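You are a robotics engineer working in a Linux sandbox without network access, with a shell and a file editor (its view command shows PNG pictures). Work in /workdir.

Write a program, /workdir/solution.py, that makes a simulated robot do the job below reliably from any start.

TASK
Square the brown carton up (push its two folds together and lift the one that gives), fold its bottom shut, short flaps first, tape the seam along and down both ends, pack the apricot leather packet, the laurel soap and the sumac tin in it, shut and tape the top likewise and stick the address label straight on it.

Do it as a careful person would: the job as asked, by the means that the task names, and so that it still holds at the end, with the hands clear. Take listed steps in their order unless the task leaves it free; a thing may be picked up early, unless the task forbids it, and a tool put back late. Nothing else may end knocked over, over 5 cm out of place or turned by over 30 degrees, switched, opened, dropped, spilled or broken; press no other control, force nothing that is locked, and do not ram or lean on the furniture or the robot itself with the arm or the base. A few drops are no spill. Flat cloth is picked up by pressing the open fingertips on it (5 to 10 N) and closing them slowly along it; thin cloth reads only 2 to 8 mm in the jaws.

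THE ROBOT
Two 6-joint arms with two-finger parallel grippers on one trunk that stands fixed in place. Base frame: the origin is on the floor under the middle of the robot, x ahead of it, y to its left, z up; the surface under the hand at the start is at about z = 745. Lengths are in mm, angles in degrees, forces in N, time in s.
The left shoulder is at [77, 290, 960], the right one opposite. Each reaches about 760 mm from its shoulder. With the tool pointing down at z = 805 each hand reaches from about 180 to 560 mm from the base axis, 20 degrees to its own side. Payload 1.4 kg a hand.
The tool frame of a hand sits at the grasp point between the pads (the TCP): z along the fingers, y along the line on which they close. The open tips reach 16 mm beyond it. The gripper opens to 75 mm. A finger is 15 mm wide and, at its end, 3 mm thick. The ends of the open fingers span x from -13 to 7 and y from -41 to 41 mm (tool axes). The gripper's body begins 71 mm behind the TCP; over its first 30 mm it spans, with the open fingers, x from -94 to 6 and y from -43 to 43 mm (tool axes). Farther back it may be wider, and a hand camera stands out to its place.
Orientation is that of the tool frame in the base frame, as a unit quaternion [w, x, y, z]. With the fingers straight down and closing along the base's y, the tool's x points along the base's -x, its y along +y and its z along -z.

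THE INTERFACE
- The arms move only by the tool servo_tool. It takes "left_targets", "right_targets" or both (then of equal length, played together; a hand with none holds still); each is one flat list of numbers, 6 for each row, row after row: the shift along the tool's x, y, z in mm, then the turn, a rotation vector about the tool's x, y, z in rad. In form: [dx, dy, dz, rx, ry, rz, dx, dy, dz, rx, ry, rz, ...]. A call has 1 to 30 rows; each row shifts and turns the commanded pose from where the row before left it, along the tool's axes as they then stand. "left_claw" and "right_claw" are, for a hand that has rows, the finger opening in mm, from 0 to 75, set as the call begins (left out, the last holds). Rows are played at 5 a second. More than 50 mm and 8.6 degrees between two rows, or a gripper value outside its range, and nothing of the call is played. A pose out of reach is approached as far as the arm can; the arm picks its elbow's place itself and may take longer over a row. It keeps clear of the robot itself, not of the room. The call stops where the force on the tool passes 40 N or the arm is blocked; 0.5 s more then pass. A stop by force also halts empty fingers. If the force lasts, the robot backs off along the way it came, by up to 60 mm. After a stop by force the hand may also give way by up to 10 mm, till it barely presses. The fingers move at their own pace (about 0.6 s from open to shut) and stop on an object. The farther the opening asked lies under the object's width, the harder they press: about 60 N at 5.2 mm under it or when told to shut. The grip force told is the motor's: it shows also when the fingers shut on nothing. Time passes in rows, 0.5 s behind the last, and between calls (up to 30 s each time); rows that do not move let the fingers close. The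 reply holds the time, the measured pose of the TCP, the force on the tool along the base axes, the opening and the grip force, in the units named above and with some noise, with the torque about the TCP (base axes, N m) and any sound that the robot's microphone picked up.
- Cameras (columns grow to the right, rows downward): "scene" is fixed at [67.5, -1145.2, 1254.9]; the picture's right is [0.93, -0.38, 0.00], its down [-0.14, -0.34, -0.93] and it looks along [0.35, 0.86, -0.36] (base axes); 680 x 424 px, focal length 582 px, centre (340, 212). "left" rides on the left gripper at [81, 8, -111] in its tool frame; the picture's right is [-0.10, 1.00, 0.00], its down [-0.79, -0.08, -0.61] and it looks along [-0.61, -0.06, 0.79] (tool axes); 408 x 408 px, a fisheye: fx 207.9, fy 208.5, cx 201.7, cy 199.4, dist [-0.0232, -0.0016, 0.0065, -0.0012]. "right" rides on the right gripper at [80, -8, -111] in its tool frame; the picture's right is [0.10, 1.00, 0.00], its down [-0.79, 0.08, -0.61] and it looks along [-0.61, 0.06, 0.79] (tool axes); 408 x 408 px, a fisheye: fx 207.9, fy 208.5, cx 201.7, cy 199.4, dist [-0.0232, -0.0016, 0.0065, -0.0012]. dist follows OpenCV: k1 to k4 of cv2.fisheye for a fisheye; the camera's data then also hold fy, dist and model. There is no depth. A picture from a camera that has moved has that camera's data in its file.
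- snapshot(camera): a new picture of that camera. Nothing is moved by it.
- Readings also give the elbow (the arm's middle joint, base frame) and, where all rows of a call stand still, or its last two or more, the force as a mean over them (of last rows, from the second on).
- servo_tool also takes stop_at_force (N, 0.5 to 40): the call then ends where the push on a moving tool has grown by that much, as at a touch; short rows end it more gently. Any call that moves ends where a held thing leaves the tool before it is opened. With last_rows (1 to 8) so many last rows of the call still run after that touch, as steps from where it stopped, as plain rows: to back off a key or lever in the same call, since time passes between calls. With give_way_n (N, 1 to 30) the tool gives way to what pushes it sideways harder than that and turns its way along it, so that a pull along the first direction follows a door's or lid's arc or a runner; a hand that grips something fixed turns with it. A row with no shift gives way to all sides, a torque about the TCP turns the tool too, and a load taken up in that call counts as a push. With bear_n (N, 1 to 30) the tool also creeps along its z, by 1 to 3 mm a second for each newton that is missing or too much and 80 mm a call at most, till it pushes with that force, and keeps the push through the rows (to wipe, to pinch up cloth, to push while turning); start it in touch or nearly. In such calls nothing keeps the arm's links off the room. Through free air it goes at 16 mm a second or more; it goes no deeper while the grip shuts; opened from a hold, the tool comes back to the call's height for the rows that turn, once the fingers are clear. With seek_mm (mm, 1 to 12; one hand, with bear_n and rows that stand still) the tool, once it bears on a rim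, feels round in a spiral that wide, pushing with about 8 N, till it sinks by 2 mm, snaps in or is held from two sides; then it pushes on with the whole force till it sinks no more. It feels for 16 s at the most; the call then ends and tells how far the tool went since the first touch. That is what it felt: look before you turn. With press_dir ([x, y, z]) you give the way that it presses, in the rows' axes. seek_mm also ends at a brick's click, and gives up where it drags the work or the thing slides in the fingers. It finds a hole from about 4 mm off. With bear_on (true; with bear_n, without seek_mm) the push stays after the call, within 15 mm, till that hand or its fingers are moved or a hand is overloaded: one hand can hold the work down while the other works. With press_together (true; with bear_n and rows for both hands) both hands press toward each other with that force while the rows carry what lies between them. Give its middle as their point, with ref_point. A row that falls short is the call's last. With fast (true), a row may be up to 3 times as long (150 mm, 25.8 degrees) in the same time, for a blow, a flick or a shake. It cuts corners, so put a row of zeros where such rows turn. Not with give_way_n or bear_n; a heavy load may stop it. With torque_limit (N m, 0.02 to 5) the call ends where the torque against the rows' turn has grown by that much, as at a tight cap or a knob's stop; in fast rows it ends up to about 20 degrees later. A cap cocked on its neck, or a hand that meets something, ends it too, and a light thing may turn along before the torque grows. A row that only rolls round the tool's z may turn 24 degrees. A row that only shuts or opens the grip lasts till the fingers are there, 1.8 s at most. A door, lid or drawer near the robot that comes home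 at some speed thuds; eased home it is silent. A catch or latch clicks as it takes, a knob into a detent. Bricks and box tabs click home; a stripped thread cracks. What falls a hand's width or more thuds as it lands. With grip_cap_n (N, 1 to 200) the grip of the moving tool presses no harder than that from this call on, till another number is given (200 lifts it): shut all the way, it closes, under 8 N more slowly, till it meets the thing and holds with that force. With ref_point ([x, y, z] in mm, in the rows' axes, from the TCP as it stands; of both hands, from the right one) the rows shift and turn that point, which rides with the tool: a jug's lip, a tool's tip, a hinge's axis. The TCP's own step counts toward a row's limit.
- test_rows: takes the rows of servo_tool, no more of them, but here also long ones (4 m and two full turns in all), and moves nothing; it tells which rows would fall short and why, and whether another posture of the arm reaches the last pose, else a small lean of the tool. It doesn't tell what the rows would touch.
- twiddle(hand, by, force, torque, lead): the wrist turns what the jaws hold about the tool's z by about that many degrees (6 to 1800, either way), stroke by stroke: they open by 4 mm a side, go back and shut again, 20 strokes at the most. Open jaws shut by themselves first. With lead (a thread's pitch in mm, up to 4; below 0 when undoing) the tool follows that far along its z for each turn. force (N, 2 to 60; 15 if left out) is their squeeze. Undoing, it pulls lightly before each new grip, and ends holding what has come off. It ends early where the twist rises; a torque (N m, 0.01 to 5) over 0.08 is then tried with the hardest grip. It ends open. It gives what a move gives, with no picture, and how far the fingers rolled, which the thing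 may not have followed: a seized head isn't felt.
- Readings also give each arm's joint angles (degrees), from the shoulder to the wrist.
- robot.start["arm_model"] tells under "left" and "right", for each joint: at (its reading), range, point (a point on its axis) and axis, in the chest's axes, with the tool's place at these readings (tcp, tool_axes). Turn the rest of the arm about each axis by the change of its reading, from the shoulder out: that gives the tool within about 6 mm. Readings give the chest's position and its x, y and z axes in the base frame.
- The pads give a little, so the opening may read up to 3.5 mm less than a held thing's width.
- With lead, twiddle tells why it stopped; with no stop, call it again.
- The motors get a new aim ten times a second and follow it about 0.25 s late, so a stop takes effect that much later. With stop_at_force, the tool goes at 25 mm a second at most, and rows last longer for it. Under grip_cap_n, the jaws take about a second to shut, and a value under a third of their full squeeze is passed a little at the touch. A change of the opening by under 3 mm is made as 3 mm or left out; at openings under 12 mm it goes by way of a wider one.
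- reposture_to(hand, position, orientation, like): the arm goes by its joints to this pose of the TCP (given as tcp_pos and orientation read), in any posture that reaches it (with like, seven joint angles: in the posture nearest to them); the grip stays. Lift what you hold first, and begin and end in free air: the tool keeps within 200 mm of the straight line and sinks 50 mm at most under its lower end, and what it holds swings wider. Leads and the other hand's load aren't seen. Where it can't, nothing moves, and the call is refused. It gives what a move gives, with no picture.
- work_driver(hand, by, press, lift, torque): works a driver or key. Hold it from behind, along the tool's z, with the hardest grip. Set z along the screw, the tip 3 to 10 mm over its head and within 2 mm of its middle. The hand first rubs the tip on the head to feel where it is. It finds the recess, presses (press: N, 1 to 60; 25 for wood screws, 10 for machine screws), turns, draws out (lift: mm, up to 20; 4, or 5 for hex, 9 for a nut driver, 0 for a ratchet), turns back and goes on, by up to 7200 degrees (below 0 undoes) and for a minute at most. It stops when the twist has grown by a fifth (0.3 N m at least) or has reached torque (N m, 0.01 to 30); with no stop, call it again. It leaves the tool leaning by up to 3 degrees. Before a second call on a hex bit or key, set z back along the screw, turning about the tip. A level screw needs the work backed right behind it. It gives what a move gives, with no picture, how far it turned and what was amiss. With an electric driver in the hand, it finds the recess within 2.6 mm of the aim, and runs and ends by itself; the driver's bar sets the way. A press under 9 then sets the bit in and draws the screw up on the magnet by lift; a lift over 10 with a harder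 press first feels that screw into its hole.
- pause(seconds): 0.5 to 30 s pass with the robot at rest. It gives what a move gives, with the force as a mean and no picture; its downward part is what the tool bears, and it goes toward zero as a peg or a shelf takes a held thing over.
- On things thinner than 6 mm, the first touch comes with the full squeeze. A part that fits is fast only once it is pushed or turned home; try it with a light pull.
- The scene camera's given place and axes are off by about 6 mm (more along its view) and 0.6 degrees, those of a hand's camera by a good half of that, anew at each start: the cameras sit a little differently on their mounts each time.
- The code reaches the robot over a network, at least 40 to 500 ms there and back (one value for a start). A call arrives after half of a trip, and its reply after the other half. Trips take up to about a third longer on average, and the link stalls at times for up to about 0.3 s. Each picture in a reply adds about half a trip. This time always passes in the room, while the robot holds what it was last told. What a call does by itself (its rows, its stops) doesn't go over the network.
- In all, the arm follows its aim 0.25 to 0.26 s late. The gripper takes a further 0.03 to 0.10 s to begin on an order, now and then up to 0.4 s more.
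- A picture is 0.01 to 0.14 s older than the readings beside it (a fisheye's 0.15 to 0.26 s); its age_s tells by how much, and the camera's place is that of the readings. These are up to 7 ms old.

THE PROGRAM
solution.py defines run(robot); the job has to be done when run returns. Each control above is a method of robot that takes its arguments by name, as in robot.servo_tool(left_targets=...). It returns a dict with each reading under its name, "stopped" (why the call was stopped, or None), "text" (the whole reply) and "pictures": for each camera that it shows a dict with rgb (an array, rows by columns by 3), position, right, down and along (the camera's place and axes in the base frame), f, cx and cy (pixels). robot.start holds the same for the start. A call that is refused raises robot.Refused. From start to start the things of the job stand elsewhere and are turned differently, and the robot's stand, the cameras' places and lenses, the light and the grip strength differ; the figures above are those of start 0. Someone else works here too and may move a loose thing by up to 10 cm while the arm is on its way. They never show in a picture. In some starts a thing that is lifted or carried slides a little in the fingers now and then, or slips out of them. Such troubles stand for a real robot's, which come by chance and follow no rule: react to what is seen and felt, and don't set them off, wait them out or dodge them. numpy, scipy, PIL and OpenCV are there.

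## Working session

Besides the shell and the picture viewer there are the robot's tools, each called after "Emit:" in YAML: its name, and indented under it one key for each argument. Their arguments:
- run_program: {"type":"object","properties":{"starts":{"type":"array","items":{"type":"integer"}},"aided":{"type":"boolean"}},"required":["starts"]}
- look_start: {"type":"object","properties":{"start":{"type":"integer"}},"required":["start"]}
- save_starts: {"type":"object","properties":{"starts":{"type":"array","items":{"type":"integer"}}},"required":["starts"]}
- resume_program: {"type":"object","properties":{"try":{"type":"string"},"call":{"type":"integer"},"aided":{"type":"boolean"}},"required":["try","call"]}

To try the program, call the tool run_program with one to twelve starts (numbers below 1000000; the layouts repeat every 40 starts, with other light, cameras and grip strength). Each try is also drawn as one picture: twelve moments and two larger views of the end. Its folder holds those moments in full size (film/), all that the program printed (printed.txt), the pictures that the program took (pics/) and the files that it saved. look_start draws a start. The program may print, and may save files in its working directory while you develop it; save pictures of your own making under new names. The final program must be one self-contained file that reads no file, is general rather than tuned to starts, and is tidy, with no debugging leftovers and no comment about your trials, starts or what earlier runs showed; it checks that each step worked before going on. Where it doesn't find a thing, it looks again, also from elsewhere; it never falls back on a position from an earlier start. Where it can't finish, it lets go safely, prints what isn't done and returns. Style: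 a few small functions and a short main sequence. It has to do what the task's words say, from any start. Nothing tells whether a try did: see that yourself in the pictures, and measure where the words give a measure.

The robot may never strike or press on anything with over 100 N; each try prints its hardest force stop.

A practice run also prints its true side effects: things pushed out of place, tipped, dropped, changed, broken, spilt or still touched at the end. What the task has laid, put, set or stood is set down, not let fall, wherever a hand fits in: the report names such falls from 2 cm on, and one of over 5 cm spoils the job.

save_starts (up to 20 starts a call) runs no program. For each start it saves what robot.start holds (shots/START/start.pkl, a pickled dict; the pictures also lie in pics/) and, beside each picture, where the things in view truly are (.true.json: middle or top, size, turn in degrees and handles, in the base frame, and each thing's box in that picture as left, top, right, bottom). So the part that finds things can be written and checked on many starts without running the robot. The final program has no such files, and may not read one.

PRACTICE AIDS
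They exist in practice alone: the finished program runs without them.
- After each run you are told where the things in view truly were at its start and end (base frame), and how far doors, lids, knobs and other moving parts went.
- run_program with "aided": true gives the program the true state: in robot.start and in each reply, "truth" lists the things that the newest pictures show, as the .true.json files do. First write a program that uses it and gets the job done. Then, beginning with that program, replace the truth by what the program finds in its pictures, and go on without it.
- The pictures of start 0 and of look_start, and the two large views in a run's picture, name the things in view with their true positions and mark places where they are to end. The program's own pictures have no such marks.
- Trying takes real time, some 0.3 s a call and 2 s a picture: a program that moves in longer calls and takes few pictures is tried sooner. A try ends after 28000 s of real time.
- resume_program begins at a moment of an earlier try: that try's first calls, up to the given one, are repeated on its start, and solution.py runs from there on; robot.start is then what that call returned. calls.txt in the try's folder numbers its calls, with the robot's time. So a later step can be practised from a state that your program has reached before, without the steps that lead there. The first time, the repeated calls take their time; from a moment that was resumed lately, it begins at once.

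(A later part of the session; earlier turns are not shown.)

Emit:
run_program:
  starts: [141,155,88,131,157,129,146,92,80,17,22,24]
  aided: true

```text
start 141: the program ran to its end; ended at 2357 s after 1099 calls; force stops 1, the hardest at 44 N; side effects: none; picture: runs/087_start141/film.png
truly, at the start (base frame, mm): apricot leather packet middle [682.0, 570.0, 760.0], turned 102.0 degrees; brown carton inside top [440.0, 234.0, 823.0], turned -115.0 degrees; laurel soap middle [504.0, -294.0, 766.0], turned 86.0 degrees; sumac tin middle [405.0, -283.0, 763.0], turned 82.0 degrees; address label middle [547.0, 541.0, 825.0], turned 102.0 degrees; red tape gun middle [458.0, -159.0, 779.0], turned 172.0 degrees; tape gun tray middle [451.0, -203.0, 751.0], turned 82.0 degrees; label feeder middle [515.0, 534.0, 787.0], turned 102.0 degrees; brown carton left bottom flap middle [419.0, 283.0, 753.0], turned to 0.0 degrees (shut 90.0, open 0.0); brown carton front bottom flap middle [400.0, 253.0, 747.0], turned to 0.0 degrees (shut 90.0, open 0.0)
truly, at the end (base frame, mm): brown carton middle [461.0, -4.0, 802.0], turned -166.0 degrees; address label middle [423.0, 106.0, 860.0], turned -79.0 degrees; brown carton front top flap middle [452.0, 33.0, 858.0], turned to 90.5 degrees (shut 90.0, open 0.0); brown carton left top flap middle [512.0, 86.0, 848.0], turned to 98.6 degrees (shut 90.0, open 0.0); brown carton back top flap middle [428.0, 106.0, 858.0], turned to 90.5 degrees (shut 90.0, open 0.0); brown carton right top flap middle [368.0, 54.0, 849.0], turned to 97.0 degrees (shut 90.0, open 0.0); brown carton left wall middle [549.0, 96.0, 802.0], turned to 87.5 degrees (shut 90.0, open 0.0); brown carton back wall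 middle [419.0, 143.0, 802.0], turned to 92.5 degrees (shut 90.0, open 0.0); brown carton right wall middle [331.0, 43.0, 802.0], turned to 87.5 degrees (shut 90.0, open 0.0); brown carton back bottom flap middle [428.0, 106.0, 747.0], turned to 90.0 degrees (shut 90.0, open 0.0); red tape gun middle [461.0, -159.0, 779.0], turned -180.0 degrees; label feeder middle [514.0, 528.0, 787.0], turned 104.0 degrees; tape gun tray middle [455.0, -201.0, 751.0], turned 84.0 degrees; carton leaflet middle [809.0, 84.0, 878.0], turned -88.0 degrees; label tray middle [588.0, 546.0, 751.0], turned 104.0 degrees
truly, parts that move: brown carton left bottom flap turns from 90 (shut) to 0 (open) degrees: 0 at the start, 0 to 154.3 on the way, 89.7 at the end; brown carton front bottom flap turns from 90 (shut) to 0 (open) degrees: 0 at the start, -0.1 to 90.5 on the way, 90 at the end; brown carton back wall turns from 90 (shut) to 0 (open) degrees: 178 at the start, 45 to 178 on the way, 92.5 at the end; brown carton right wall turns from 90 (shut) to 0 (open) degrees: 2 at the start, 2 to 135 on the way, 87.5 at the end; brown carton back top flap turns from 90 (shut) to 0 (open) degrees: 0 at the start, -7.8 to 90.5 on the way, 90.5 at the end; brown carton back bottom flap turns from 90 (shut) to 0 (open) degrees: 0 at the start, -57.9 to 90.5 on the way, 90 at the end; brown carton right bottom flap turns from 90 (shut) to 0 (open) degrees: -0 at the start, -0.1 to 161.1 on the way, 89.7 at the end; brown carton front top flap turns from 90 (shut) to 0 (open) degrees: 0 at the start, -0.7 to 90.5 on the way, 90.5 at the end
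70 make_room: what the left hand held has slipped out
98 make_room: a hand has met something
1001 return_trays: the label tray's rim is not between the fingers
1035 return_trays: the label tray's rim is not between the fingers
1089 Done.

start 155: the program ran to its end; ended at 1366 s after 636 calls; force stops 0; side effects: none; picture: runs/087_start155/film.png
truly, at the start (base frame, mm): apricot leather packet middle [439.0, 438.0, 760.0], turned -50.0 degrees; brown carton inside top [528.0, 191.0, 823.0], turned -116.0 degrees; laurel soap middle [579.0, -356.0, 766.0], turned 93.0 degrees; sumac tin middle [479.0, -356.0, 763.0], turned 89.0 degrees; address label middle [545.0, 527.0, 825.0], turned -50.0 degrees; brown carton back bottom flap middle [422.0, 76.0, 756.0], turned to 0.0 degrees (shut 90.0, open 0.0); brown carton right bottom flap middle [410.0, 43.0, 749.0], turned to -0.0 degrees (shut 90.0, open 0.0); brown carton front bottom flap middle [488.0, 211.0, 747.0], turned to 0.0 degrees (shut 90.0, open 0.0); brown carton left bottom flap middle [507.0, 241.0, 753.0], turned to 0.0 degrees (shut 90.0, open 0.0); red tape gun middle [518.0, -227.0, 779.0], turned 179.0 degrees; brown carton back wall middle [506.0, 35.0, 756.0], turned to 178.0 degrees (shut 90.0, open 0.0); tape gun tray middle [516.0, -272.0, 751.0], turned 89.0 degrees; brown carton right wall middle [491.0, 3.0, 749.0], turned to 2.0 degrees (shut 90.0, open 0.0); brown carton left wall middle [588.0, 201.0, 753.0], turned to 2.0 degrees (shut 90.0, open 0.0); brown carton back top flap middle [590.0, -6.0, 756.0], turned to 0.0 degrees (shut 90.0, open 0.0)
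truly, at the end (base frame, mm): brown carton middle [440.0, -31.0, 802.0], turned -165.0 degrees; apricot leather packet middle [439.0, 438.0, 760.0], turned -50.0 degrees; brown carton inside top [420.0, 43.0, 753.0], turned -165.0 degrees; laurel soap middle [585.0, -352.0, 766.0], turned 93.0 degrees; sumac tin middle [485.0, -352.0, 763.0], turned 89.0 degrees; address label middle [545.0, 527.0, 825.0], turned -50.0 degrees; brown carton left top flap middle [524.0, 72.0, 892.0], turned to 0.2 degrees (shut 90.0, open 0.0); brown carton back top flap middle [393.0, 115.0, 896.0], turned to 1.5 degrees (shut 90.0, open 0.0); brown carton front top flap middle [440.0, -31.0, 896.0], turned to 0.2 degrees (shut 90.0, open 0.0); brown carton left wall middle [524.0, 72.0, 802.0], turned to 87.4 degrees (shut 90.0, open 0.0); brown carton back wall middle [393.0, 116.0, 802.0], turned to 92.6 degrees (shut 90.0, open 0.0); brown carton right top flap middle [309.0, 13.0, 892.0], turned to 1.3 degrees (shut 90.0, open 0.0); brown carton left bottom flap middle [488.0, 60.0, 752.0], turned to 91.5 degrees (shut 90.0, open 0.0); brown carton back bottom flap middle [403.0, 79.0, 747.0], turned to 90.5 degrees (shut 90.0, open 0.0); brown carton front bottom flap middle [430.0, 6.0, 747.0], turned to 90.3 degrees (shut 90.0, open 0.0); brown carton right wall middle [308.0, 13.0, 802.0], turned to 87.4 degrees (shut 90.0, open 0.0)
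truly, parts that move: brown carton back bottom flap turns from 90 (shut) to 0 (open) degrees: 0 at the start, -58.5 to 90.6 on the way, 90.5 at the end; brown carton right bottom flap turns from 90 (shut) to 0 (open) degrees: -0 at the start, -0.1 to 163.1 on the way, 96.5 at the end; brown carton front bottom flap turns from 90 (shut) to 0 (open) degrees: 0 at the start, 0 to 90.4 on the way, 90.3 at the end; brown carton left bottom flap turns from 90 (shut) to 0 (open) degrees: 0 at the start, 0 to 154.7 on the way, 91.5 at the end; brown carton back wall turns from 90 (shut) to 0 (open) degrees: 178 at the start, 45 to 178 on the way, 92.6 at the end; brown carton right wall turns from 90 (shut) to 0 (open) degrees: 2 at the start, 2 to 135 on the way, 87.4 at the end; brown carton left wall turns from 90 (shut) to 0 (open) degrees: 2 at the start, 2 to 135 on the way, 87.4 at the end; brown carton back top flap turns from 90 (shut) to 0 (open) degrees: 0 at the start, -1.4 to 3 on the way, 1.5 at the end
461 pack: the left hand has no room to work
484 pack: the left hand has no room to work
507 pack: the left hand has no room to work
530 pack: the left hand has no room to work
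539 GAVE UP pack
624 Not done: packing it; folding its top shut; taping its top; sticking the label on

start 88: the program ran to its end; ended at 1974 s after 829 calls; force stops 0; side effects: none; picture: runs/087_start88/film.png
truly, at the start (base frame, mm): apricot leather packet middle [429.0, 305.0, 760.0], turned 84.0 degrees; brown carton inside top [348.0, -10.0, 823.0], turned -77.0 degrees; laurel soap middle [475.0, -489.0, 766.0], turned 117.0 degrees; sumac tin middle [383.0, -529.0, 763.0], turned 113.0 degrees; address label middle [291.0, 319.0, 825.0], turned 84.0 degrees; brown carton back bottom flap middle [340.0, -166.0, 756.0], turned to 0.0 degrees (shut 90.0, open 0.0); brown carton left bottom flap middle [301.0, 15.0, 753.0], turned to 0.0 degrees (shut 90.0, open 0.0); brown carton right bottom flap middle [352.0, -199.0, 749.0], turned to -0.0 degrees (shut 90.0, open 0.0); brown carton front bottom flap middle [305.0, -20.0, 747.0], turned to 0.0 degrees (shut 90.0, open 0.0); brown carton left wall middle [388.0, 36.0, 753.0], turned to 2.0 degrees (shut 90.0, open 0.0); brown carton back wall middle [431.0, -144.0, 756.0], turned to 178.0 degrees (shut 90.0, open 0.0); brown carton right wall middle [439.0, -178.0, 749.0], turned to 2.0 degrees (shut 90.0, open 0.0); brown carton left top flap middle [476.0, 57.0, 753.0], turned to 0.0 degrees (shut 90.0, open 0.0); red tape gun middle [367.0, -395.0, 779.0], turned -157.0 degrees; brown carton back top flap middle [522.0, -122.0, 756.0], turned to 0.0 degrees (shut 90.0, open 0.0); label feeder middle [259.0, 322.0, 787.0], turned 84.0 degrees
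truly, at the end (base frame, mm): brown carton middle [466.0, -133.0, 802.0], turned -165.0 degrees; address label middle [428.0, -23.0, 861.0], turned -76.0 degrees; brown carton back top flap middle [431.0, -23.0, 858.0], turned to 90.5 degrees (shut 90.0, open 0.0); brown carton left top flap middle [515.0, -42.0, 849.0], turned to 98.4 degrees (shut 90.0, open 0.0); brown carton front top flap middle [456.0, -96.0, 858.0], turned to 90.4 degrees (shut 90.0, open 0.0); brown carton back wall middle [421.0, 14.0, 802.0], turned to 92.5 degrees (shut 90.0, open 0.0); brown carton right top flap middle [371.0, -76.0, 848.0], turned to 98.8 degrees (shut 90.0, open 0.0); brown carton left wall middle [552.0, -31.0, 802.0], turned to 87.5 degrees (shut 90.0, open 0.0); brown carton right wall middle [335.0, -87.0, 802.0], turned to 87.5 degrees (shut 90.0, open 0.0); label feeder middle [259.0, 322.0, 787.0], turned 84.0 degrees; label tray middle [334.0, 315.0, 751.0], turned 84.0 degrees; balcony door left sash middle [539.0, 541.0, 1107.0], slid to 0.0 (shut 0.0, open 600.0); carton leaflet middle [746.0, -110.0, 878.0], turned -98.0 degrees; red tape gun middle [365.0, -396.0, 779.0], turned -158.0 degrees
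truly, parts that move: brown carton back bottom flap turns from 90 (shut) to 0 (open) degrees: 0 at the start, -59.1 to 90.6 on the way, 90 at the end; brown carton left bottom flap turns from 90 (shut) to 0 (open) degrees: 0 at the start, 0 to 156.2 on the way, 89.7 at the end; brown carton right bottom flap turns from 90 (shut) to 0 (open) degrees: -0 at the start, -0.1 to 164.1 on the way, 89.7 at the end; brown carton front bottom flap turns from 90 (shut) to 0 (open) degrees: 0 at the start, 0 to 90.5 on the way, 90 at the end; brown carton left wall turns from 90 (shut) to 0 (open) degrees: 2 at the start, 2 to 135 on the way, 87.5 at the end; brown carton back wall turns from 90 (shut) to 0 (open) degrees: 178 at the start, 45 to 178 on the way, 92.5 at the end; brown carton right wall turns from 90 (shut) to 0 (open) degrees: 2 at the start, 2 to 135 on the way, 87.5 at the end; brown carton left top flap turns from 90 (shut) to 0 (open) degrees: 0 at the start, -3.8 to 161.4 on the way, 98.4 at the end
819 Done.

start 131: the program ran to its end; ended at 2012 s after 917 calls; force stops 0; side effects: none; picture: runs/087_start131/film.png
truly, at the start (base frame, mm): apricot leather packet middle [543.0, 440.0, 760.0], turned -94.0 degrees; brown carton inside top [406.0, 134.0, 823.0], turned -103.0 degrees; laurel soap middle [522.0, -385.0, 766.0], turned 78.0 degrees; sumac tin middle [425.0, -359.0, 763.0], turned 74.0 degrees; address label middle [680.0, 429.0, 825.0], turned -94.0 degrees; red tape gun middle [495.0, -245.0, 779.0], turned 164.0 degrees; tape gun tray middle [482.0, -287.0, 751.0], turned 74.0 degrees; brown carton left bottom flap middle [375.0, 177.0, 753.0], turned to 0.0 degrees (shut 90.0, open 0.0)
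truly, at the end (base frame, mm): brown carton middle [443.0, -31.0, 802.0], turned -162.0 degrees; address label middle [403.0, 81.0, 861.0], turned -69.0 degrees; brown carton left top flap middle [487.0, 63.0, 849.0], turned to 97.9 degrees (shut 90.0, open 0.0); brown carton back top flap middle [401.0, 76.0, 858.0], turned to 90.4 degrees (shut 90.0, open 0.0); brown carton front top flap middle [431.0, 5.0, 858.0], turned to 90.4 degrees (shut 90.0, open 0.0); brown carton left wall middle [522.0, 76.0, 802.0], turned to 87.5 degrees (shut 90.0, open 0.0); brown carton back wall middle [388.0, 113.0, 802.0], turned to 92.5 degrees (shut 90.0, open 0.0); brown carton right top flap middle [345.0, 19.0, 851.0], turned to 94.4 degrees (shut 90.0, open 0.0); brown carton right wall middle [310.0, 5.0, 802.0], turned to 87.5 degrees (shut 90.0, open 0.0); red tape gun middle [501.0, -243.0, 779.0], turned 171.0 degrees; label tray middle [637.0, 432.0, 751.0], turned -94.0 degrees; tape gun tray middle [491.0, -285.0, 751.0], turned 76.0 degrees; carton leaflet middle [843.0, -33.0, 878.0], turned -80.0 degrees; label feeder middle [713.0, 426.0, 787.0], turned -94.0 degrees; balcony door left sash middle [639.0, 691.0, 1107.0], slid to 0.0 (shut 0.0, open 600.0)
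truly, parts that move: brown carton left bottom flap turns from 90 (shut) to 0 (open) degrees: 0 at the start, 0 to 155.9 on the way, 89.7 at the end; brown carton back wall turns from 90 (shut) to 0 (open) degrees: 178 at the start, 45 to 178 on the way, 92.5 at the end; brown carton back bottom flap turns from 90 (shut) to 0 (open) degrees: 0 at the start, -58.5 to 90.5 on the way, 90 at the end; brown carton left wall turns from 90 (shut) to 0 (open) degrees: 2 at the start, 2 to 135 on the way, 87.5 at the end; brown carton front bottom flap turns from 90 (shut) to 0 (open) degrees: 0 at the start, 0 to 90.5 on the way, 90 at the end; brown carton back top flap turns from 90 (shut) to 0 (open) degrees: 0 at the start, -8.4 to 90.4 on the way, 90.4 at the end; brown carton right bottom flap turns from 90 (shut) to 0 (open) degrees: -0 at the start, -0 to 158.8 on the way, 89.7 at the end; brown carton front top flap turns from 90 (shut) to 0 (open) degrees: 0 at the start, -0.9 to 90.5 on the way, 90.4 at the end
905 Done.

start 157: the program ran to its end; ended at 2151 s after 922 calls; force stops 0; side effects: none; picture: runs/087_start157/film.png
truly, at the start (base frame, mm): apricot leather packet middle [443.0, 517.0, 760.0], turned -78.0 degrees; brown carton inside top [423.0, 236.0, 823.0], turned -88.0 degrees; laurel soap middle [518.0, -239.0, 766.0], turned 99.0 degrees; sumac tin middle [418.0, -250.0, 763.0], turned 95.0 degrees; address label middle [578.0, 546.0, 825.0], turned -78.0 degrees; tape gun tray middle [446.0, -162.0, 751.0], turned 95.0 degrees; red tape gun middle [444.0, -117.0, 779.0], turned -175.0 degrees; brown carton left bottom flap middle [382.0, 270.0, 753.0], turned to 0.0 degrees (shut 90.0, open 0.0); brown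 carton front bottom flap middle [379.0, 235.0, 747.0], turned to 0.0 degrees (shut 90.0, open 0.0); brown carton left wall middle [472.0, 272.0, 753.0], turned to 2.0 degrees (shut 90.0, open 0.0); brown carton right bottom flap middle [389.0, 50.0, 749.0], turned to -0.0 degrees (shut 90.0, open 0.0); brown carton left top flap middle [562.0, 275.0, 753.0], turned to 0.0 degrees (shut 90.0, open 0.0); brown carton right wall middle [479.0, 52.0, 749.0], turned to 2.0 degrees (shut 90.0, open 0.0); label tray middle [536.0, 537.0, 751.0], turned -78.0 degrees; brown carton back bottom flap middle [384.0, 85.0, 756.0], turned to 0.0 degrees (shut 90.0, open 0.0); brown carton front top flap middle [567.0, 240.0, 747.0], turned to 0.0 degrees (shut 90.0, open 0.0)
truly, at the end (base frame, mm): brown carton middle [442.0, 27.0, 802.0], turned -167.0 degrees; address label middle [402.0, 139.0, 861.0], turned -77.0 degrees; brown carton back top flap middle [409.0, 138.0, 858.0], turned to 90.5 degrees (shut 90.0, open 0.0); brown carton right top flap middle [349.0, 85.0, 850.0], turned to 96.5 degrees (shut 90.0, open 0.0); brown carton front top flap middle [433.0, 64.0, 858.0], turned to 90.3 degrees (shut 90.0, open 0.0); brown carton back wall middle [400.0, 175.0, 802.0], turned to 92.5 degrees (shut 90.0, open 0.0); brown carton left top flap middle [493.0, 117.0, 851.0], turned to 94.4 degrees (shut 90.0, open 0.0); brown carton right wall middle [313.0, 75.0, 802.0], turned to 87.5 degrees (shut 90.0, open 0.0); brown carton left wall middle [530.0, 127.0, 802.0], turned to 87.5 degrees (shut 90.0, open 0.0); red tape gun middle [468.0, -119.0, 779.0], turned -173.0 degrees; label tray middle [536.0, 537.0, 751.0], turned -78.0 degrees; label feeder middle [611.0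, 553.0, 787.0], turned -78.0 degrees; tape gun tray middle [448.0, -163.0, 751.0], turned 94.0 degrees; carton leaflet middle [818.0, 94.0, 878.0], turned -94.0 degrees
truly, parts that move: brown carton left bottom flap turns from 90 (shut) to 0 (open) degrees: 0 at the start, 0 to 161 on the way, 89.7 at the end; brown carton front bottom flap turns from 90 (shut) to 0 (open) degrees: 0 at the start, 0 to 90.5 on the way, 90 at the end; brown carton left wall turns from 90 (shut) to 0 (open) degrees: 2 at the start, 2 to 135 on the way, 87.5 at the end; brown carton right bottom flap turns from 90 (shut) to 0 (open) degrees: -0 at the start, -0 to 158.4 on the way, 89.7 at the end; brown carton left top flap turns from 90 (shut) to 0 (open) degrees: 0 at the start, 0 to 155.6 on the way, 94.4 at the end; brown carton right wall turns from 90 (shut) to 0 (open) degrees: 2 at the start, 2 to 135 on the way, 87.5 at the end; brown carton back bottom flap turns from 90 (shut) to 0 (open) degrees: 0 at the start, -58.2 to 90.5 on the way, 90 at the end; brown carton front top flap turns from 90 (shut) to 0 (open) degrees: 0 at the start, -0.8 to 90.4 on the way, 90.3 at the end
841 return_gun: what the right hand held has slipped out
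914 Done.

start 129: the program ran to its end; ended at 1874 s after 895 calls; force stops 0; side effects: none; picture: runs/087_start129/film.png
truly, at the start (base frame, mm): apricot leather packet middle [500.0, 422.0, 760.0], turned -72.0 degrees; brown carton inside top [479.0, 140.0, 823.0], turned -89.0 degrees; laurel soap middle [572.0, -366.0, 766.0], turned 92.0 degrees; sumac tin middle [472.0, -364.0, 763.0], turned 88.0 degrees; address label middle [632.0, 465.0, 825.0], turned -72.0 degrees; brown carton left bottom flap middle [438.0, 174.0, 753.0], turned to 0.0 degrees (shut 90.0, open 0.0); brown carton front bottom flap middle [435.0, 139.0, 747.0], turned to 0.0 degrees (shut 90.0, open 0.0); red tape gun middle [513.0, -236.0, 779.0], turned 178.0 degrees; brown carton back bottom flap middle [439.0, -11.0, 756.0], turned to 0.0 degrees (shut 90.0, open 0.0); tape gun tray middle [510.0, -280.0, 751.0], turned 88.0 degrees; brown carton left wall middle [528.0, 176.0, 753.0], turned to 2.0 degrees (shut 90.0, open 0.0); brown carton right bottom flap middle [443.0, -46.0, 749.0], turned to -0.0 degrees (shut 90.0, open 0.0); brown carton back wall middle [532.0, -9.0, 756.0], turned to 178.0 degrees (shut 90.0, open 0.0); brown carton left top flap middle [618.0, 178.0, 753.0], turned to 0.0 degrees (shut 90.0, open 0.0); brown carton front top flap middle [623.0, 143.0, 747.0], turned to 0.0 degrees (shut 90.0, open 0.0)
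truly, at the end (base frame, mm): brown carton middle [424.0, -22.0, 802.0], turned -161.0 degrees; address label middle [379.0, 90.0, 860.0], turned -69.0 degrees; brown carton front top flap middle [412.0, 14.0, 858.0], turned to 90.4 degrees (shut 90.0, open 0.0); brown carton left top flap middle [467.0, 72.0, 849.0], turned to 97.0 degrees (shut 90.0, open 0.0); brown carton back top flap middle [381.0, 85.0, 858.0], turned to 90.5 degrees (shut 90.0, open 0.0); brown carton right top flap middle [326.0, 27.0, 849.0], turned to 97.5 degrees (shut 90.0, open 0.0); brown carton left wall middle [502.0, 86.0, 802.0], turned to 87.5 degrees (shut 90.0, open 0.0); brown carton back wall middle [369.0, 121.0, 802.0], turned to 92.5 degrees (shut 90.0, open 0.0); brown carton right wall middle [291.0, 14.0, 802.0], turned to 87.5 degrees (shut 90.0, open 0.0); red tape gun middle [497.0, -236.0, 779.0], turned -179.0 degrees; label tray middle [591.0, 452.0, 751.0], turned -72.0 degrees; tape gun tray middle [505.0, -280.0, 751.0], turned 90.0 degrees; label feeder middle [663.0, 475.0, 787.0], turned -72.0 degrees; carton leaflet middle [820.0, 77.0, 878.0], turned -97.0 degrees; balcony door left sash middle [639.0, 691.0, 1107.0], slid to 0.0 (shut 0.0, open 600.0)
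truly, parts that move: brown carton left bottom flap turns from 90 (shut) to 0 (open) degrees: 0 at the start, 0 to 161.6 on the way, 89.7 at the end; brown carton front bottom flap turns from 90 (shut) to 0 (open) degrees: 0 at the start, 0 to 90.5 on the way, 90 at the end; brown carton back bottom flap turns from 90 (shut) to 0 (open) degrees: 0 at the start, -59.8 to 90.6 on the way, 90 at the end; brown carton left wall turns from 90 (shut) to 0 (open) degrees: 2 at the start, 2 to 135 on the way, 87.5 at the end; brown carton right bottom flap turns from 90 (shut) to 0 (open) degrees: -0 at the start, -0 to 162.6 on the way, 89.7 at the end; brown carton back wall turns from 90 (shut) to 0 (open) degrees: 178 at the start, 45 to 178 on the way, 92.5 at the end; brown carton left top flap turns from 90 (shut) to 0 (open) degrees: 0 at the start, -3.4 to 159.6 on the way, 97 at the end; brown carton front top flap turns from 90 (shut) to 0 (open) degrees: 0 at the start, -0.5 to 90.5 on the way, 90.4 at the end
884 Done.

start 146: the program ran to its end; ended at 1719 s after 819 calls; force stops 0; side effects: none; picture: runs/087_start146/film.png
truly, at the start (base frame, mm): apricot leather packet middle [477.0, 382.0, 760.0], turned -157.0 degrees; brown carton inside top [400.0, 2.0, 823.0], turned -90.0 degrees; laurel soap middle [385.0, -317.0, 766.0], turned -92.0 degrees; sumac tin middle [485.0, -326.0, 763.0], turned -96.0 degrees; address label middle [531.0, 255.0, 825.0], turned -157.0 degrees; brown carton back bottom flap middle [356.0, -148.0, 756.0], turned to 0.0 degrees (shut 90.0, open 0.0); brown carton right bottom flap middle [360.0, -183.0, 749.0], turned to -0.0 degrees (shut 90.0, open 0.0); brown carton front bottom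 flap middle [356.0, 2.0, 747.0], turned to 0.0 degrees (shut 90.0, open 0.0); brown carton back wall middle [450.0, -148.0, 756.0], turned to 178.0 degrees (shut 90.0, open 0.0); brown carton left bottom flap middle [360.0, 37.0, 753.0], turned to 0.0 degrees (shut 90.0, open 0.0); brown carton right wall middle [450.0, -183.0, 749.0], turned to 2.0 degrees (shut 90.0, open 0.0); brown carton left wall middle [450.0, 37.0, 753.0], turned to 2.0 degrees (shut 90.0, open 0.0); brown carton back top flap middle [544.0, -148.0, 756.0], turned to 0.0 degrees (shut 90.0, open 0.0); brown carton right top flap middle [540.0, -183.0, 749.0], turned to -0.0 degrees (shut 90.0, open 0.0); brown carton left top flap middle [540.0, 37.0, 753.0], turned to 0.0 degrees (shut 90.0, open 0.0); label feeder middle [543.0, 225.0, 787.0], turned -157.0 degrees
truly, at the end (base frame, mm): brown carton middle [467.0, -133.0, 802.0], turned -169.0 degrees; address label middle [442.0, -21.0, 861.0], turned 101.0 degrees; brown carton back top flap middle [438.0, -21.0, 858.0], turned to 90.5 degrees (shut 90.0, open 0.0); brown carton right top flap middle [375.0, -71.0, 849.0], turned to 97.6 degrees (shut 90.0, open 0.0); brown carton front top flap middle [459.0, -95.0, 858.0], turned to 90.4 degrees (shut 90.0, open 0.0); brown carton back wall middle [430.0, 16.0, 802.0], turned to 92.6 degrees (shut 90.0, open 0.0); brown carton left top flap middle [521.0, -45.0, 851.0], turned to 95.0 degrees (shut 90.0, open 0.0); brown carton right wall middle [339.0, -80.0, 802.0], turned to 87.4 degrees (shut 90.0, open 0.0); brown carton left wall middle [558.0, -36.0, 802.0], turned to 87.4 degrees (shut 90.0, open 0.0); label feeder middle [544.0, 225.0, 787.0], turned -157.0 degrees;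 label tray middle [515.0, 295.0, 751.0], turned -157.0 degrees; balcony door left sash middle [589.0, 541.0, 1107.0], slid to 0.0 (shut 0.0, open 600.0); carton leaflet middle [792.0, -147.0, 878.0], turned -95.0 degrees; tape gun tray middle [439.0, -404.0, 751.0], turned -97.0 degrees
truly, parts that move: brown carton back bottom flap turns from 90 (shut) to 0 (open) degrees: 0 at the start, -60.6 to 90.4 on the way, 90 at the end; brown carton right bottom flap turns from 90 (shut) to 0 (open) degrees: -0 at the start, -0.1 to 157.3 on the way, 90 at the end; brown carton front bottom flap turns from 90 (shut) to 0 (open) degrees: 0 at the start, 0 to 90.4 on the way, 90 at the end; brown carton back wall turns from 90 (shut) to 0 (open) degrees: 178 at the start, 45 to 178 on the way, 92.6 at the end; brown carton left bottom flap turns from 90 (shut) to 0 (open) degrees: 0 at the start, 0 to 154.3 on the way, 89.7 at the end; brown carton right wall turns from 90 (shut) to 0 (open) degrees: 2 at the start, 2 to 135 on the way, 87.4 at the end; brown carton left wall turns from 90 (shut) to 0 (open) degrees: 2 at the start, 2 to 135 on the way, 87.4 at the end; brown carton back top flap turns from 90 (shut) to 0 (open) degrees: 0 at the start, -7.7 to 90.5 on the way, 90.5 at the end
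811 Done.

start 92: the program ran to its end; ended at 2032 s after 836 calls; force stops 0; side effects: none; picture: runs/087_start92/film.png
truly, at the start (base frame, mm): apricot leather packet middle [453.0, 384.0, 760.0], turned -163.0 degrees; brown carton inside top [454.0, -32.0, 823.0], turned -87.0 degrees; laurel soap middle [398.0, -347.0, 766.0], turned -82.0 degrees; sumac tin middle [498.0, -338.0, 763.0], turned -86.0 degrees; address label middle [492.0, 252.0, 825.0], turned -163.0 degrees; brown carton back bottom flap middle [417.0, -184.0, 756.0], turned to 0.0 degrees (shut 90.0, open 0.0); brown carton right bottom flap middle [423.0, -219.0, 749.0], turned to -0.0 degrees (shut 90.0, open 0.0); label feeder middle [502.0, 220.0, 787.0], turned -163.0 degrees; brown carton left bottom flap middle [412.0, 1.0, 753.0], turned to 0.0 degrees (shut 90.0, open 0.0); brown carton front bottom flap middle [410.0, -34.0, 747.0], turned to 0.0 degrees (shut 90.0, open 0.0); brown carton back wall middle [511.0, -179.0, 756.0], turned to 178.0 degrees (shut 90.0, open 0.0); brown carton right wall middle [513.0, -214.0, 749.0], turned to 2.0 degrees (shut 90.0, open 0.0); label tray middle [480.0, 293.0, 751.0], turned -163.0 degrees; brown carton left wall middle [502.0, 6.0, 753.0], turned to 2.0 degrees (shut 90.0, open 0.0); brown carton back top flap middle [605.0, -174.0, 756.0], turned to 0.0 degrees (shut 90.0, open 0.0); brown carton left top flap middle [591.0, 10.0, 753.0], turned to 0.0 degrees (shut 90.0, open 0.0)
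truly, at the end (base frame, mm): brown carton middle [476.0, -144.0, 802.0], turned -169.0 degrees; address label middle [444.0, -31.0, 861.0], turned 102.0 degrees; brown carton back top flap middle [448.0, -32.0, 858.0], turned to 90.6 degrees (shut 90.0, open 0.0); brown carton left top flap middle [531.0, -56.0, 848.0], turned to 98.8 degrees (shut 90.0, open 0.0); brown carton front top flap middle [468.0, -106.0, 858.0], turned to 90.5 degrees (shut 90.0, open 0.0); brown carton back wall middle [440.0, 6.0, 802.0], turned to 92.6 degrees (shut 90.0, open 0.0); brown carton left wall middle [568.0, -48.0, 802.0], turned to 87.4 degrees (shut 90.0, open 0.0); brown carton right top flap middle [385.0, -81.0, 847.0], turned to 101.1 degrees (shut 90.0, open 0.0); brown carton right wall middle [348.0, -90.0, 802.0], turned to 87.4 degrees (shut 90.0, open 0.0); label tray middle [481.0, 293.0, 751.0], turned -164.0 degrees; label feeder middle [502.0, 220.0, 787.0], turned -164.0 degrees; balcony door left sash middle [589.0, 541.0, 1107.0], slid to 0.0 (shut 0.0, open 600.0); carton leaflet middle [789.0, -148.0, 878.0], turned -91.0 degrees
truly, parts that move: brown carton back bottom flap turns from 90 (shut) to 0 (open) degrees: 0 at the start, -61.1 to 90.5 on the way, 90 at the end; brown carton right bottom flap turns from 90 (shut) to 0 (open) degrees: -0 at the start, -0.1 to 162.9 on the way, 89.7 at the end; brown carton left bottom flap turns from 90 (shut) to 0 (open) degrees: 0 at the start, 0 to 152 on the way, 89.7 at the end; brown carton front bottom flap turns from 90 (shut) to 0 (open) degrees: 0 at the start, 0 to 90.4 on the way, 90 at the end; brown carton back wall turns from 90 (shut) to 0 (open) degrees: 178 at the start, 45 to 178 on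 the way, 92.6 at the end; brown carton right wall turns from 90 (shut) to 0 (open) degrees: 2 at the start, 2 to 135 on the way, 87.4 at the end; brown carton left wall turns from 90 (shut) to 0 (open) degrees: 2 at the start, 2 to 135 on the way, 87.4 at the end; brown carton back top flap turns from 90 (shut) to 0 (open) degrees: 0 at the start, -9 to 90.6 on the way, 90.6 at the end
461 what the right hand held has slipped out
827 Done.

start 80: the program did not end by itself; ended at 1736 s after 824 calls; force stops 0; side effects: none; picture: runs/087_start80/film.png
truly, at the start (base frame, mm): apricot leather packet middle [465.0, 384.0, 760.0], turned -177.0 degrees; brown carton inside top [351.0, -27.0, 823.0], turned -79.0 degrees; laurel soap middle [343.0, -368.0, 766.0], turned -74.0 degrees; sumac tin middle [440.0, -346.0, 763.0], turned -78.0 degrees; address label middle [473.0, 246.0, 825.0], turned -177.0 degrees; brown carton back bottom flap middle [337.0, -183.0, 756.0], turned to 0.0 degrees (shut 90.0, open 0.0); brown carton right bottom flap middle [348.0, -216.0, 749.0], turned to -0.0 degrees (shut 90.0, open 0.0); brown carton left bottom flap middle [305.0, 0.0, 753.0], turned to 0.0 degrees (shut 90.0, open 0.0); brown carton back wall middle [429.0, -164.0, 756.0], turned to 178.0 degrees (shut 90.0, open 0.0); brown carton left wall middle [393.0, 17.0, 753.0], turned to 2.0 degrees (shut 90.0, open 0.0); label feeder middle [475.0, 213.0, 787.0], turned -177.0 degrees; brown carton front bottom flap middle [308.0, -36.0, 747.0], turned to 0.0 degrees (shut 90.0, open 0.0); brown carton right wall middle [436.0, -199.0, 749.0], turned to 2.0 degrees (shut 90.0, open 0.0); brown carton left top flap middle [481.0,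 35.0, 753.0], turned to 0.0 degrees (shut 90.0, open 0.0); brown carton back top flap middle [521.0, -146.0, 756.0], turned to 0.0 degrees (shut 90.0, open 0.0); label tray middle [471.0, 289.0, 751.0], turned -177.0 degrees
truly, at the end (base frame, mm): brown carton middle [468.0, -115.0, 802.0], turned -163.0 degrees; address label middle [425.0, -5.0, 860.0], turned 108.0 degrees; brown carton right top flap middle [371.0, -63.0, 851.0], turned to 95.0 degrees (shut 90.0, open 0.0); brown carton right wall middle [335.0, -76.0, 802.0], turned to 87.5 degrees (shut 90.0, open 0.0); brown carton back top flap middle [428.0, -7.0, 858.0], turned to 90.4 degrees (shut 90.0, open 0.0); brown carton front top flap middle [456.0, -79.0, 858.0], turned to 90.4 degrees (shut 90.0, open 0.0); brown carton back wall middle [416.0, 30.0, 802.0], turned to 92.5 degrees (shut 90.0, open 0.0); brown carton right bottom flap middle [371.0, -63.0, 750.0], turned to 89.7 degrees (shut 90.0, open 0.0); brown carton left top flap middle [513.0, -23.0, 850.0], turned to 97.0 degrees (shut 90.0, open 0.0); brown carton back bottom flap middle [428.0, -7.0, 747.0], turned to 90.0 degrees (shut 90.0, open 0.0); brown carton left wall middle [549.0, -10.0, 802.0], turned to 87.5 degrees (shut 90.0, open 0.0); label tray middle [472.0, 289.0, 751.0], turned -177.0 degrees; label feeder middle [476.0, 214.0, 787.0], turned -177.0 degrees; balcony door left sash middle [589.0, 541.0, 1107.0], slid to 0.0 (shut 0.0, open 600.0); tape gun tray middle [419.0, -438.0, 751.0], turned -79.0 degrees; red tape gun middle [421.0, -483.0, 779.0], turned 12.0 degrees
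truly, parts that move: brown carton back bottom flap turns from 90 (shut) to 0 (open) degrees: 0 at the start, -58.8 to 90.5 on the way, 90 at the end; brown carton right bottom flap turns from 90 (shut) to 0 (open) degrees: -0 at the start, -0 to 162.4 on the way, 89.7 at the end; brown carton left bottom flap turns from 90 (shut) to 0 (open) degrees: 0 at the start, 0 to 153.6 on the way, 89.7 at the end; brown carton back wall turns from 90 (shut) to 0 (open) degrees: 178 at the start, 45 to 178 on the way, 92.5 at the end; brown carton left wall turns from 90 (shut) to 0 (open) degrees: 2 at the start, 2 to 135 on the way, 87.5 at the end; brown carton front bottom flap turns from 90 (shut) to 0 (open) degrees: 0 at the start, 0 to 90.4 on the way, 90 at the end; brown carton right wall turns from 90 (shut) to 0 (open) degrees: 2 at the start, 2 to 135 on the way, 87.5 at the end; brown carton left top flap turns from 90 (shut) to 0 (open) degrees: 0 at the start, -3.5 to 159.5 on the way, 97 at the end
820 Done.

start 17: the program ran to its end; ended at 1698 s after 784 calls; force stops 0; side effects: none; picture: runs/087_start17/film.png
truly, at the start (base frame, mm): apricot leather packet middle [475.0, 269.0, 760.0], turned -79.0 degrees; brown carton inside top [413.0, 11.0, 823.0], turned -114.0 degrees; laurel soap middle [357.0, -364.0, 766.0], turned -89.0 degrees; sumac tin middle [457.0, -367.0, 763.0], turned -93.0 degrees; address label middle [611.0, 296.0, 825.0], turned -79.0 degrees; brown carton right bottom flap middle [301.0, -141.0, 749.0], turned to -0.0 degrees (shut 90.0, open 0.0); brown carton back bottom flap middle [311.0, -107.0, 756.0], turned to 0.0 degrees (shut 90.0, open 0.0); brown carton right wall middle [383.0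, -178.0, 749.0], turned to 2.0 degrees (shut 90.0, open 0.0); brown carton left bottom flap middle [391.0, 60.0, 753.0], turned to 0.0 degrees (shut 90.0, open 0.0); brown carton back wall middle [397.0, -146.0, 756.0], turned to 178.0 degrees (shut 90.0, open 0.0); brown carton front bottom flap middle [373.0, 29.0, 747.0], turned to 0.0 degrees (shut 90.0, open 0.0); brown carton right top flap middle [465.0, -215.0, 749.0], turned to -0.0 degrees (shut 90.0, open 0.0); brown carton back top flap middle [483.0, -184.0, 756.0], turned to 0.0 degrees (shut 90.0, open 0.0); brown carton left wall middle [473.0, 23.0, 753.0], turned to 2.0 degrees (shut 90.0, open 0.0); brown carton left top flap middle [555.0, -14.0, 753.0], turned to 0.0 degrees (shut 90.0, open 0.0); brown carton front top flap middle [544.0, -47.0, 747.0], turned to 0.0 degrees (shut 90.0, open 0.0)
truly, at the end (base frame, mm): brown carton middle [473.0, -129.0, 802.0], turned -165.0 degrees; address label middle [437.0, -16.0, 860.0], turned -76.0 degrees; brown carton back top flap middle [436.0, -20.0, 858.0], turned to 90.5 degrees (shut 90.0, open 0.0); brown carton left top flap middle [521.0, -38.0, 851.0], turned to 94.8 degrees (shut 90.0, open 0.0); brown carton front top flap middle [463.0, -92.0, 858.0], turned to 90.4 degrees (shut 90.0, open 0.0); brown carton back wall middle [426.0, 17.0, 802.0], turned to 92.5 degrees (shut 90.0, open 0.0); brown carton right top flap middle [377.0, -74.0, 848.0], turned to 98.8 degrees (shut 90.0, open 0.0); brown carton left wall middle [557.0, -26.0, 802.0], turned to 87.5 degrees (shut 90.0, open 0.0); brown carton right wall middle [341.0, -86.0, 802.0], turned to 87.5 degrees (shut 90.0, open 0.0); brown carton front bottom flap middle [463.0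, -92.0, 747.0], turned to 90.0 degrees (shut 90.0, open 0.0); balcony door left sash middle [589.0, 541.0, 1107.0], slid to 0.0 (shut 0.0, open 600.0); label tray middle [569.0, 287.0, 751.0], turned -79.0 degrees; label feeder middle [643.0, 302.0, 787.0], turned -79.0 degrees; carton leaflet middle [801.0, -125.0, 878.0], turned -75.0 degrees
truly, parts that move: brown carton right bottom flap turns from 90 (shut) to 0 (open) degrees: -0 at the start, -0.1 to 156.9 on the way, 89.7 at the end; brown carton back bottom flap turns from 90 (shut) to 0 (open) degrees: 0 at the start, -57.1 to 90.5 on the way, 90 at the end; brown carton right wall turns from 90 (shut) to 0 (open) degrees: 2 at the start, 2 to 135 on the way, 87.5 at the end; brown carton left bottom flap turns from 90 (shut) to 0 (open) degrees: 0 at the start, 0 to 156.8 on the way, 89.7 at the end; brown carton back wall turns from 90 (shut) to 0 (open) degrees: 178 at the start, 45 to 178 on the way, 92.5 at the end; brown carton front bottom flap turns from 90 (shut) to 0 (open) degrees: 0 at the start, 0 to 90.5 on the way, 90 at the end; brown carton right top flap turns from 90 (shut) to 0 (open) degrees: -0 at the start, -3.1 to 162.3 on the way, 98.8 at the end; brown carton back top flap turns from 90 (shut) to 0 (open) degrees: 0 at the start, -8.1 to 90.5 on the way, 90.5 at the end
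774 Done.

start 22: the program ran to its end; ended at 1994 s after 909 calls; force stops 0; side effects: none; picture: runs/087_start22/film.png
truly, at the start (base frame, mm): apricot leather packet middle [494.0, 357.0, 760.0], turned 135.0 degrees; brown carton inside top [423.0, -32.0, 823.0], turned -96.0 degrees; laurel soap middle [380.0, -350.0, 766.0], turned -95.0 degrees; sumac tin middle [479.0, -363.0, 763.0], turned -99.0 degrees; address label middle [395.0, 260.0, 825.0], turned 135.0 degrees; brown carton back bottom flap middle [363.0, -176.0, 756.0], turned to 0.0 degrees (shut 90.0, open 0.0); brown carton left bottom flap middle [387.0, 7.0, 753.0], turned to 0.0 degrees (shut 90.0, open 0.0); label feeder middle [372.0, 237.0, 787.0], turned 135.0 degrees; brown carton front bottom flap middle [379.0, -27.0, 747.0], turned to 0.0 degrees (shut 90.0, open 0.0); brown carton back wall middle [456.0, -186.0, 756.0], turned to 178.0 degrees (shut 90.0, open 0.0); brown carton left wall middle [476.0, -3.0, 753.0], turned to 2.0 degrees (shut 90.0, open 0.0); brown carton back top flap middle [549.0, -197.0, 756.0], turned to 0.0 degrees (shut 90.0, open 0.0); label tray middle [426.0, 290.0, 751.0], turned 135.0 degrees; brown carton left top flap middle [566.0, -12.0, 753.0], turned to 0.0 degrees (shut 90.0, open 0.0); brown carton front top flap middle [566.0, -48.0, 747.0], turned to 0.0 degrees (shut 90.0, open 0.0); tape gun tray middle [432.0, -442.0, 751.0], turned -99.0 degrees
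truly, at the end (base frame, mm): laurel soap middle [401.0, -35.0, 764.0], turned -162.0 degrees; sumac tin middle [457.0, -27.0, 765.0], turned -60.0 degrees; address label middle [395.0, 260.0, 825.0], turned 135.0 degrees; brown carton back top flap middle [404.0, -34.0, 858.0], turned to 90.5 degrees (shut 90.0, open 0.0); brown carton back wall middle [392.0, 2.0, 802.0], turned to 91.8 degrees (shut 90.0, open 0.0); brown carton right top flap middle [347.0, -92.0, 849.0], turned to 97.3 degrees (shut 90.0, open 0.0); brown carton front top flap middle [432.0, -107.0, 857.0], turned to 91.0 degrees (shut 90.0, open 0.0); brown carton left top flap middle [522.0, -37.0, 892.0], turned to 4.4 degrees (shut 90.0, open 0.0); brown carton right wall middle [312.0, -105.0, 802.0], turned to 88.2 degrees (shut 90.0, open 0.0); brown carton left wall middle [525.0, -36.0, 802.0], turned to 88.2 degrees (shut 90.0, open 0.0); brown carton right bottom flap middle [348.0, -92.0, 750.0], turned to 89.7 degrees (shut 90.0, open 0.0); brown carton left bottom flap middle [489.0, -49.0, 750.0], turned to 89.7 degrees (shut 90.0, open 0.0); label feeder middle [372.0, 237.0, 787.0], turned 135.0 degrees; label tray middle [426.0, 290.0, 751.0], turned 135.0 degrees; balcony door left sash middle [589.0, 541.0, 1107.0], slid to 0.0 (shut 0.0, open 600.0); carton leaflet middle [798.0, -47.0, 878.0], turned -98.0 degrees
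truly, parts that move: brown carton back bottom flap turns from 90 (shut) to 0 (open) degrees: 0 at the start, -61.3 to 90.6 on the way, 90 at the end; brown carton left bottom flap turns from 90 (shut) to 0 (open) degrees: 0 at the start, 0 to 155.2 on the way, 89.7 at the end; brown carton front bottom flap turns from 90 (shut) to 0 (open) degrees: 0 at the start, 0 to 90.4 on the way, 90 at the end; brown carton back wall turns from 90 (shut) to 0 (open) degrees: 178 at the start, 45 to 178 on the way, 91.8 at the end; brown carton left wall turns from 90 (shut) to 0 (open) degrees: 2 at the start, 2 to 135 on the way, 88.2 at the end; brown carton back top flap turns from 90 (shut) to 0 (open) degrees: 0 at the start, -7.7 to 91.2 on the way, 90.5 at the end; brown carton left top flap turns from 90 (shut) to 0 (open) degrees: 0 at the start, -46.3 to 24.2 on the way, 4.4 at the end; brown carton front top flap turns from 90 (shut) to 0 (open) degrees: 0 at the start, -1.1 to 93.8 on the way, 91 at the end
467 what the right hand held has slipped out
665 tape: the roller has lost the top
733 tape: the roller has lost the top
799 tape: the roller has lost the top
868 tape: the roller has lost the top
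885 GAVE UP tape
899 Not done: taping its top; sticking the label on

start 24: the program ran to its end; ended at 1765 s after 745 calls; force stops 0; side effects: none; picture: runs/087_start24/film.png
truly, at the start (base frame, mm): brown carton middle [505.0, -19.0, 747.0], turned -70.0 degrees; apricot leather packet middle [415.0, 207.0, 760.0], turned -15.0 degrees; brown carton inside top [458.0, -36.0, 823.0], turned -70.0 degrees; laurel soap middle [344.0, -358.0, 766.0], turned -87.0 degrees; sumac tin middle [444.0, -357.0, 763.0], turned -91.0 degrees; address label middle [452.0, 340.0, 825.0], turned -15.0 degrees; label feeder middle [460.0, 371.0, 787.0], turned -15.0 degrees; brown carton front bottom flap middle [417.0, -51.0, 747.0], turned to 0.0 degrees (shut 90.0, open 0.0); brown carton back bottom flap middle [468.0, -192.0, 756.0], turned to 0.0 degrees (shut 90.0, open 0.0); brown carton left bottom flap middle [408.0, -17.0, 753.0], turned to 0.0 degrees (shut 90.0, open 0.0); label tray middle [440.0, 298.0, 751.0], turned -15.0 degrees; brown carton right bottom flap middle [483.0, -224.0, 749.0], turned to -0.0 degrees (shut 90.0, open 0.0); balcony door left sash middle [589.0, 541.0, 1107.0], slid to 0.0 (shut 0.0, open 600.0); brown carton back wall middle [556.0, -160.0, 756.0], turned to 178.0 degrees (shut 90.0, open 0.0); brown carton left wall middle [493.0, 14.0, 753.0], turned to 2.0 degrees (shut 90.0, open 0.0); brown carton right wall middle [568.0, -194.0, 749.0], turned to 2.0 degrees (shut 90.0, open 0.0)
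truly, at the end (base frame, mm): brown carton middle [451.0, -134.0, 802.0], turned -163.0 degrees; address label middle [417.0, -26.0, 860.0], turned -73.0 degrees; brown carton back top flap middle [412.0, -26.0, 858.0], turned to 90.5 degrees (shut 90.0, open 0.0); brown carton front top flap middle [440.0, -98.0, 858.0], turned to 90.4 degrees (shut 90.0, open 0.0); brown carton left top flap middle [498.0, -42.0, 849.0], turned to 97.0 degrees (shut 90.0, open 0.0); brown carton right top flap middle [355.0, -81.0, 850.0], turned to 95.6 degrees (shut 90.0, open 0.0); brown carton back wall middle [401.0, 11.0, 802.0], turned to 92.5 degrees (shut 90.0, open 0.0); brown carton left wall middle [533.0, -29.0, 802.0], turned to 87.5 degrees (shut 90.0, open 0.0); brown carton right wall middle [319.0, -94.0, 802.0], turned to 87.5 degrees (shut 90.0, open 0.0); label feeder middle [460.0, 371.0, 787.0], turned -15.0 degrees; label tray middle [440.0, 298.0, 751.0], turned -15.0 degrees; balcony door left sash middle [589.0, 541.0, 1107.0], slid to 0.0 (shut 0.0, open 600.0); carton leaflet middle [802.0, -106.0, 878.0], turned -79.0 degrees
truly, parts that move: brown carton front bottom flap turns from 90 (shut) to 0 (open) degrees: 0 at the start, 0 to 90.5 on the way, 90 at the end; brown carton back bottom flap turns from 90 (shut) to 0 (open) degrees: 0 at the start, -57.5 to 90.6 on the way, 90 at the end; brown carton left bottom flap turns from 90 (shut) to 0 (open) degrees: 0 at the start, -1.1 to 156.3 on the way, 89.7 at the end; brown carton right bottom flap turns from 90 (shut) to 0 (open) degrees: -0 at the start, -0 to 162.8 on the way, 90 at the end; balcony door left sash slides from 0 (shut) to 600 (open) mm: 0 at the start, 0 to 0 on the way,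 0 at the end; brown carton back wall turns from 90 (shut) to 0 (open) degrees: 178 at the start, 45 to 178 on the way, 92.5 at the end; brown carton left wall turns from 90 (shut) to 0 (open) degrees: 2 at the start, 2 to 135 on the way, 87.5 at the end; brown carton right wall turns from 90 (shut) to 0 (open) degrees: 2 at the start, 2 to 135 on the way, 87.5 at the end
738 Done.
```

```bash
cd /workdir; ls -la runs/087_start80 | head -50; tail -5 runs/087_start80/dev.txt | cut -c1-250; tail -8 runs/087_start80/calls.txt | cut -c1-200; cat runs/087_start80/printed.txt; ls runs/087_start80/*.txt; df -h /workdir | tail -1; free -m
```

```text
total 2092
drwxr-xr-x   4 agent agent    4096 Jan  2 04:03 .
drwxr-xr-x 171 agent agent    4096 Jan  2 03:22 ..
-rw-r--r--   1 agent agent   18785 Jan  1  1970 calls.txt
-rw-r--r--   1 agent agent   11999 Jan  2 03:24 ck_0_survey.pkl
-rw-r--r--   1 agent agent   16890 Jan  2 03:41 ck_10_lay_on_end.pkl
-rw-r--r--   1 agent agent   16890 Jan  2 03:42 ck_11_set_upright.pkl
-rw-r--r--   1 agent agent   16218 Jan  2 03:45 ck_12_pack.pkl
-rw-r--r--   1 agent agent   16218 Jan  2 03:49 ck_13_fold_short.pkl
-rw-r--r--   1 agent agent   16218 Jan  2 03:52 ck_14_fold_long.pkl
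-rw-r--r--   1 agent agent   16194 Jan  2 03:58 ck_15_tape.pkl
-rw-r--r--   1 agent agent   16007 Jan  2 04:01 ck_16_stick_label.pkl
-rw-r--r--   1 agent agent   16007 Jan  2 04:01 ck_17_put_gun.pkl
-rw-r--r--   1 agent agent   16007 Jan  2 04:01 ck_18_push_carton_aside.pkl
-rw-r--r--   1 agent agent   16007 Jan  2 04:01 ck_19_return_gun.pkl
-rw-r--r--   1 agent agent   12337 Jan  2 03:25 ck_1_make_room.pkl
-rw-r--r--   1 agent agent   16007 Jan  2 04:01 ck_20_return_trays.pkl
-rw-r--r--   1 agent agent   12365 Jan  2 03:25 ck_2_rack_gun.pkl
-rw-r--r--   1 agent agent   12388 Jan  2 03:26 ck_3_hook_flap.pkl
-rw-r--r--   1 agent agent   14363 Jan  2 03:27 ck_4_lift_wall.pkl
-rw-r--r--   1 agent agent   14363 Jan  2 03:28 ck_5_push_folds.pkl
-rw-r--r--   1 agent agent   14618 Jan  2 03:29 ck_6_stand_up.pkl
-rw-r--r--   1 agent agent   14618 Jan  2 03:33 ck_7_fold_short.pkl
-rw-r--r--   1 agent agent   14619 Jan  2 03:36 ck_8_fold_long.pkl
-rw-r--r--   1 agent agent   16889 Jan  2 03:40 ck_9_tape.pkl
-rw-r--r--   1 agent agent   17847 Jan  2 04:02 dev.txt
drwxr-xr-x   2 agent agent    4096 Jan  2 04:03 film
-rw-r--r--   1 agent agent 1595071 Jan  1  1970 film.png
drwxr-xr-x   2 agent agent   12288 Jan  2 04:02 pics
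-rw-r--r--   1 agent agent      10 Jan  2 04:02 printed.txt
-rw-r--r--   1 agent agent  115834 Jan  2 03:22 solution.py
gun tray [ 400.3 -446.   739.4] 9.0 0.58
checkpoint 20_return_trays at call 810
810  l [ 380.  368. 1000.] e[0. 0. 0.] a0 P[ 0.3  0.1 -0.8] w10 r [ 400. -440.  944.] e[-0.  1.  1.] a1 P[ 0.2 -0.1 -1.7] w20
TROUBLE Done.
view score 1.07 [ 51.   1. 159. -49. 120.   9.]
817 1725.1 s servo_tool
818 1725.8 s servo_tool
819 1726.8 s servo_tool
820 1727.6 s servo_tool
821 1728.4 s servo_tool
822 1734.8 s servo_tool
823 1735.6 s reposture_to
824 1735.7 s snapshot
820 Done.
runs/087_start80/calls.txt
runs/087_start80/dev.txt
runs/087_start80/printed.txt
/dev/vda        252G   12G   70G  15% /
               total        used        free      shared  buff/cache   available
Mem:            3984         360        3435          13         432        3624
Swap:              0           0           0
```

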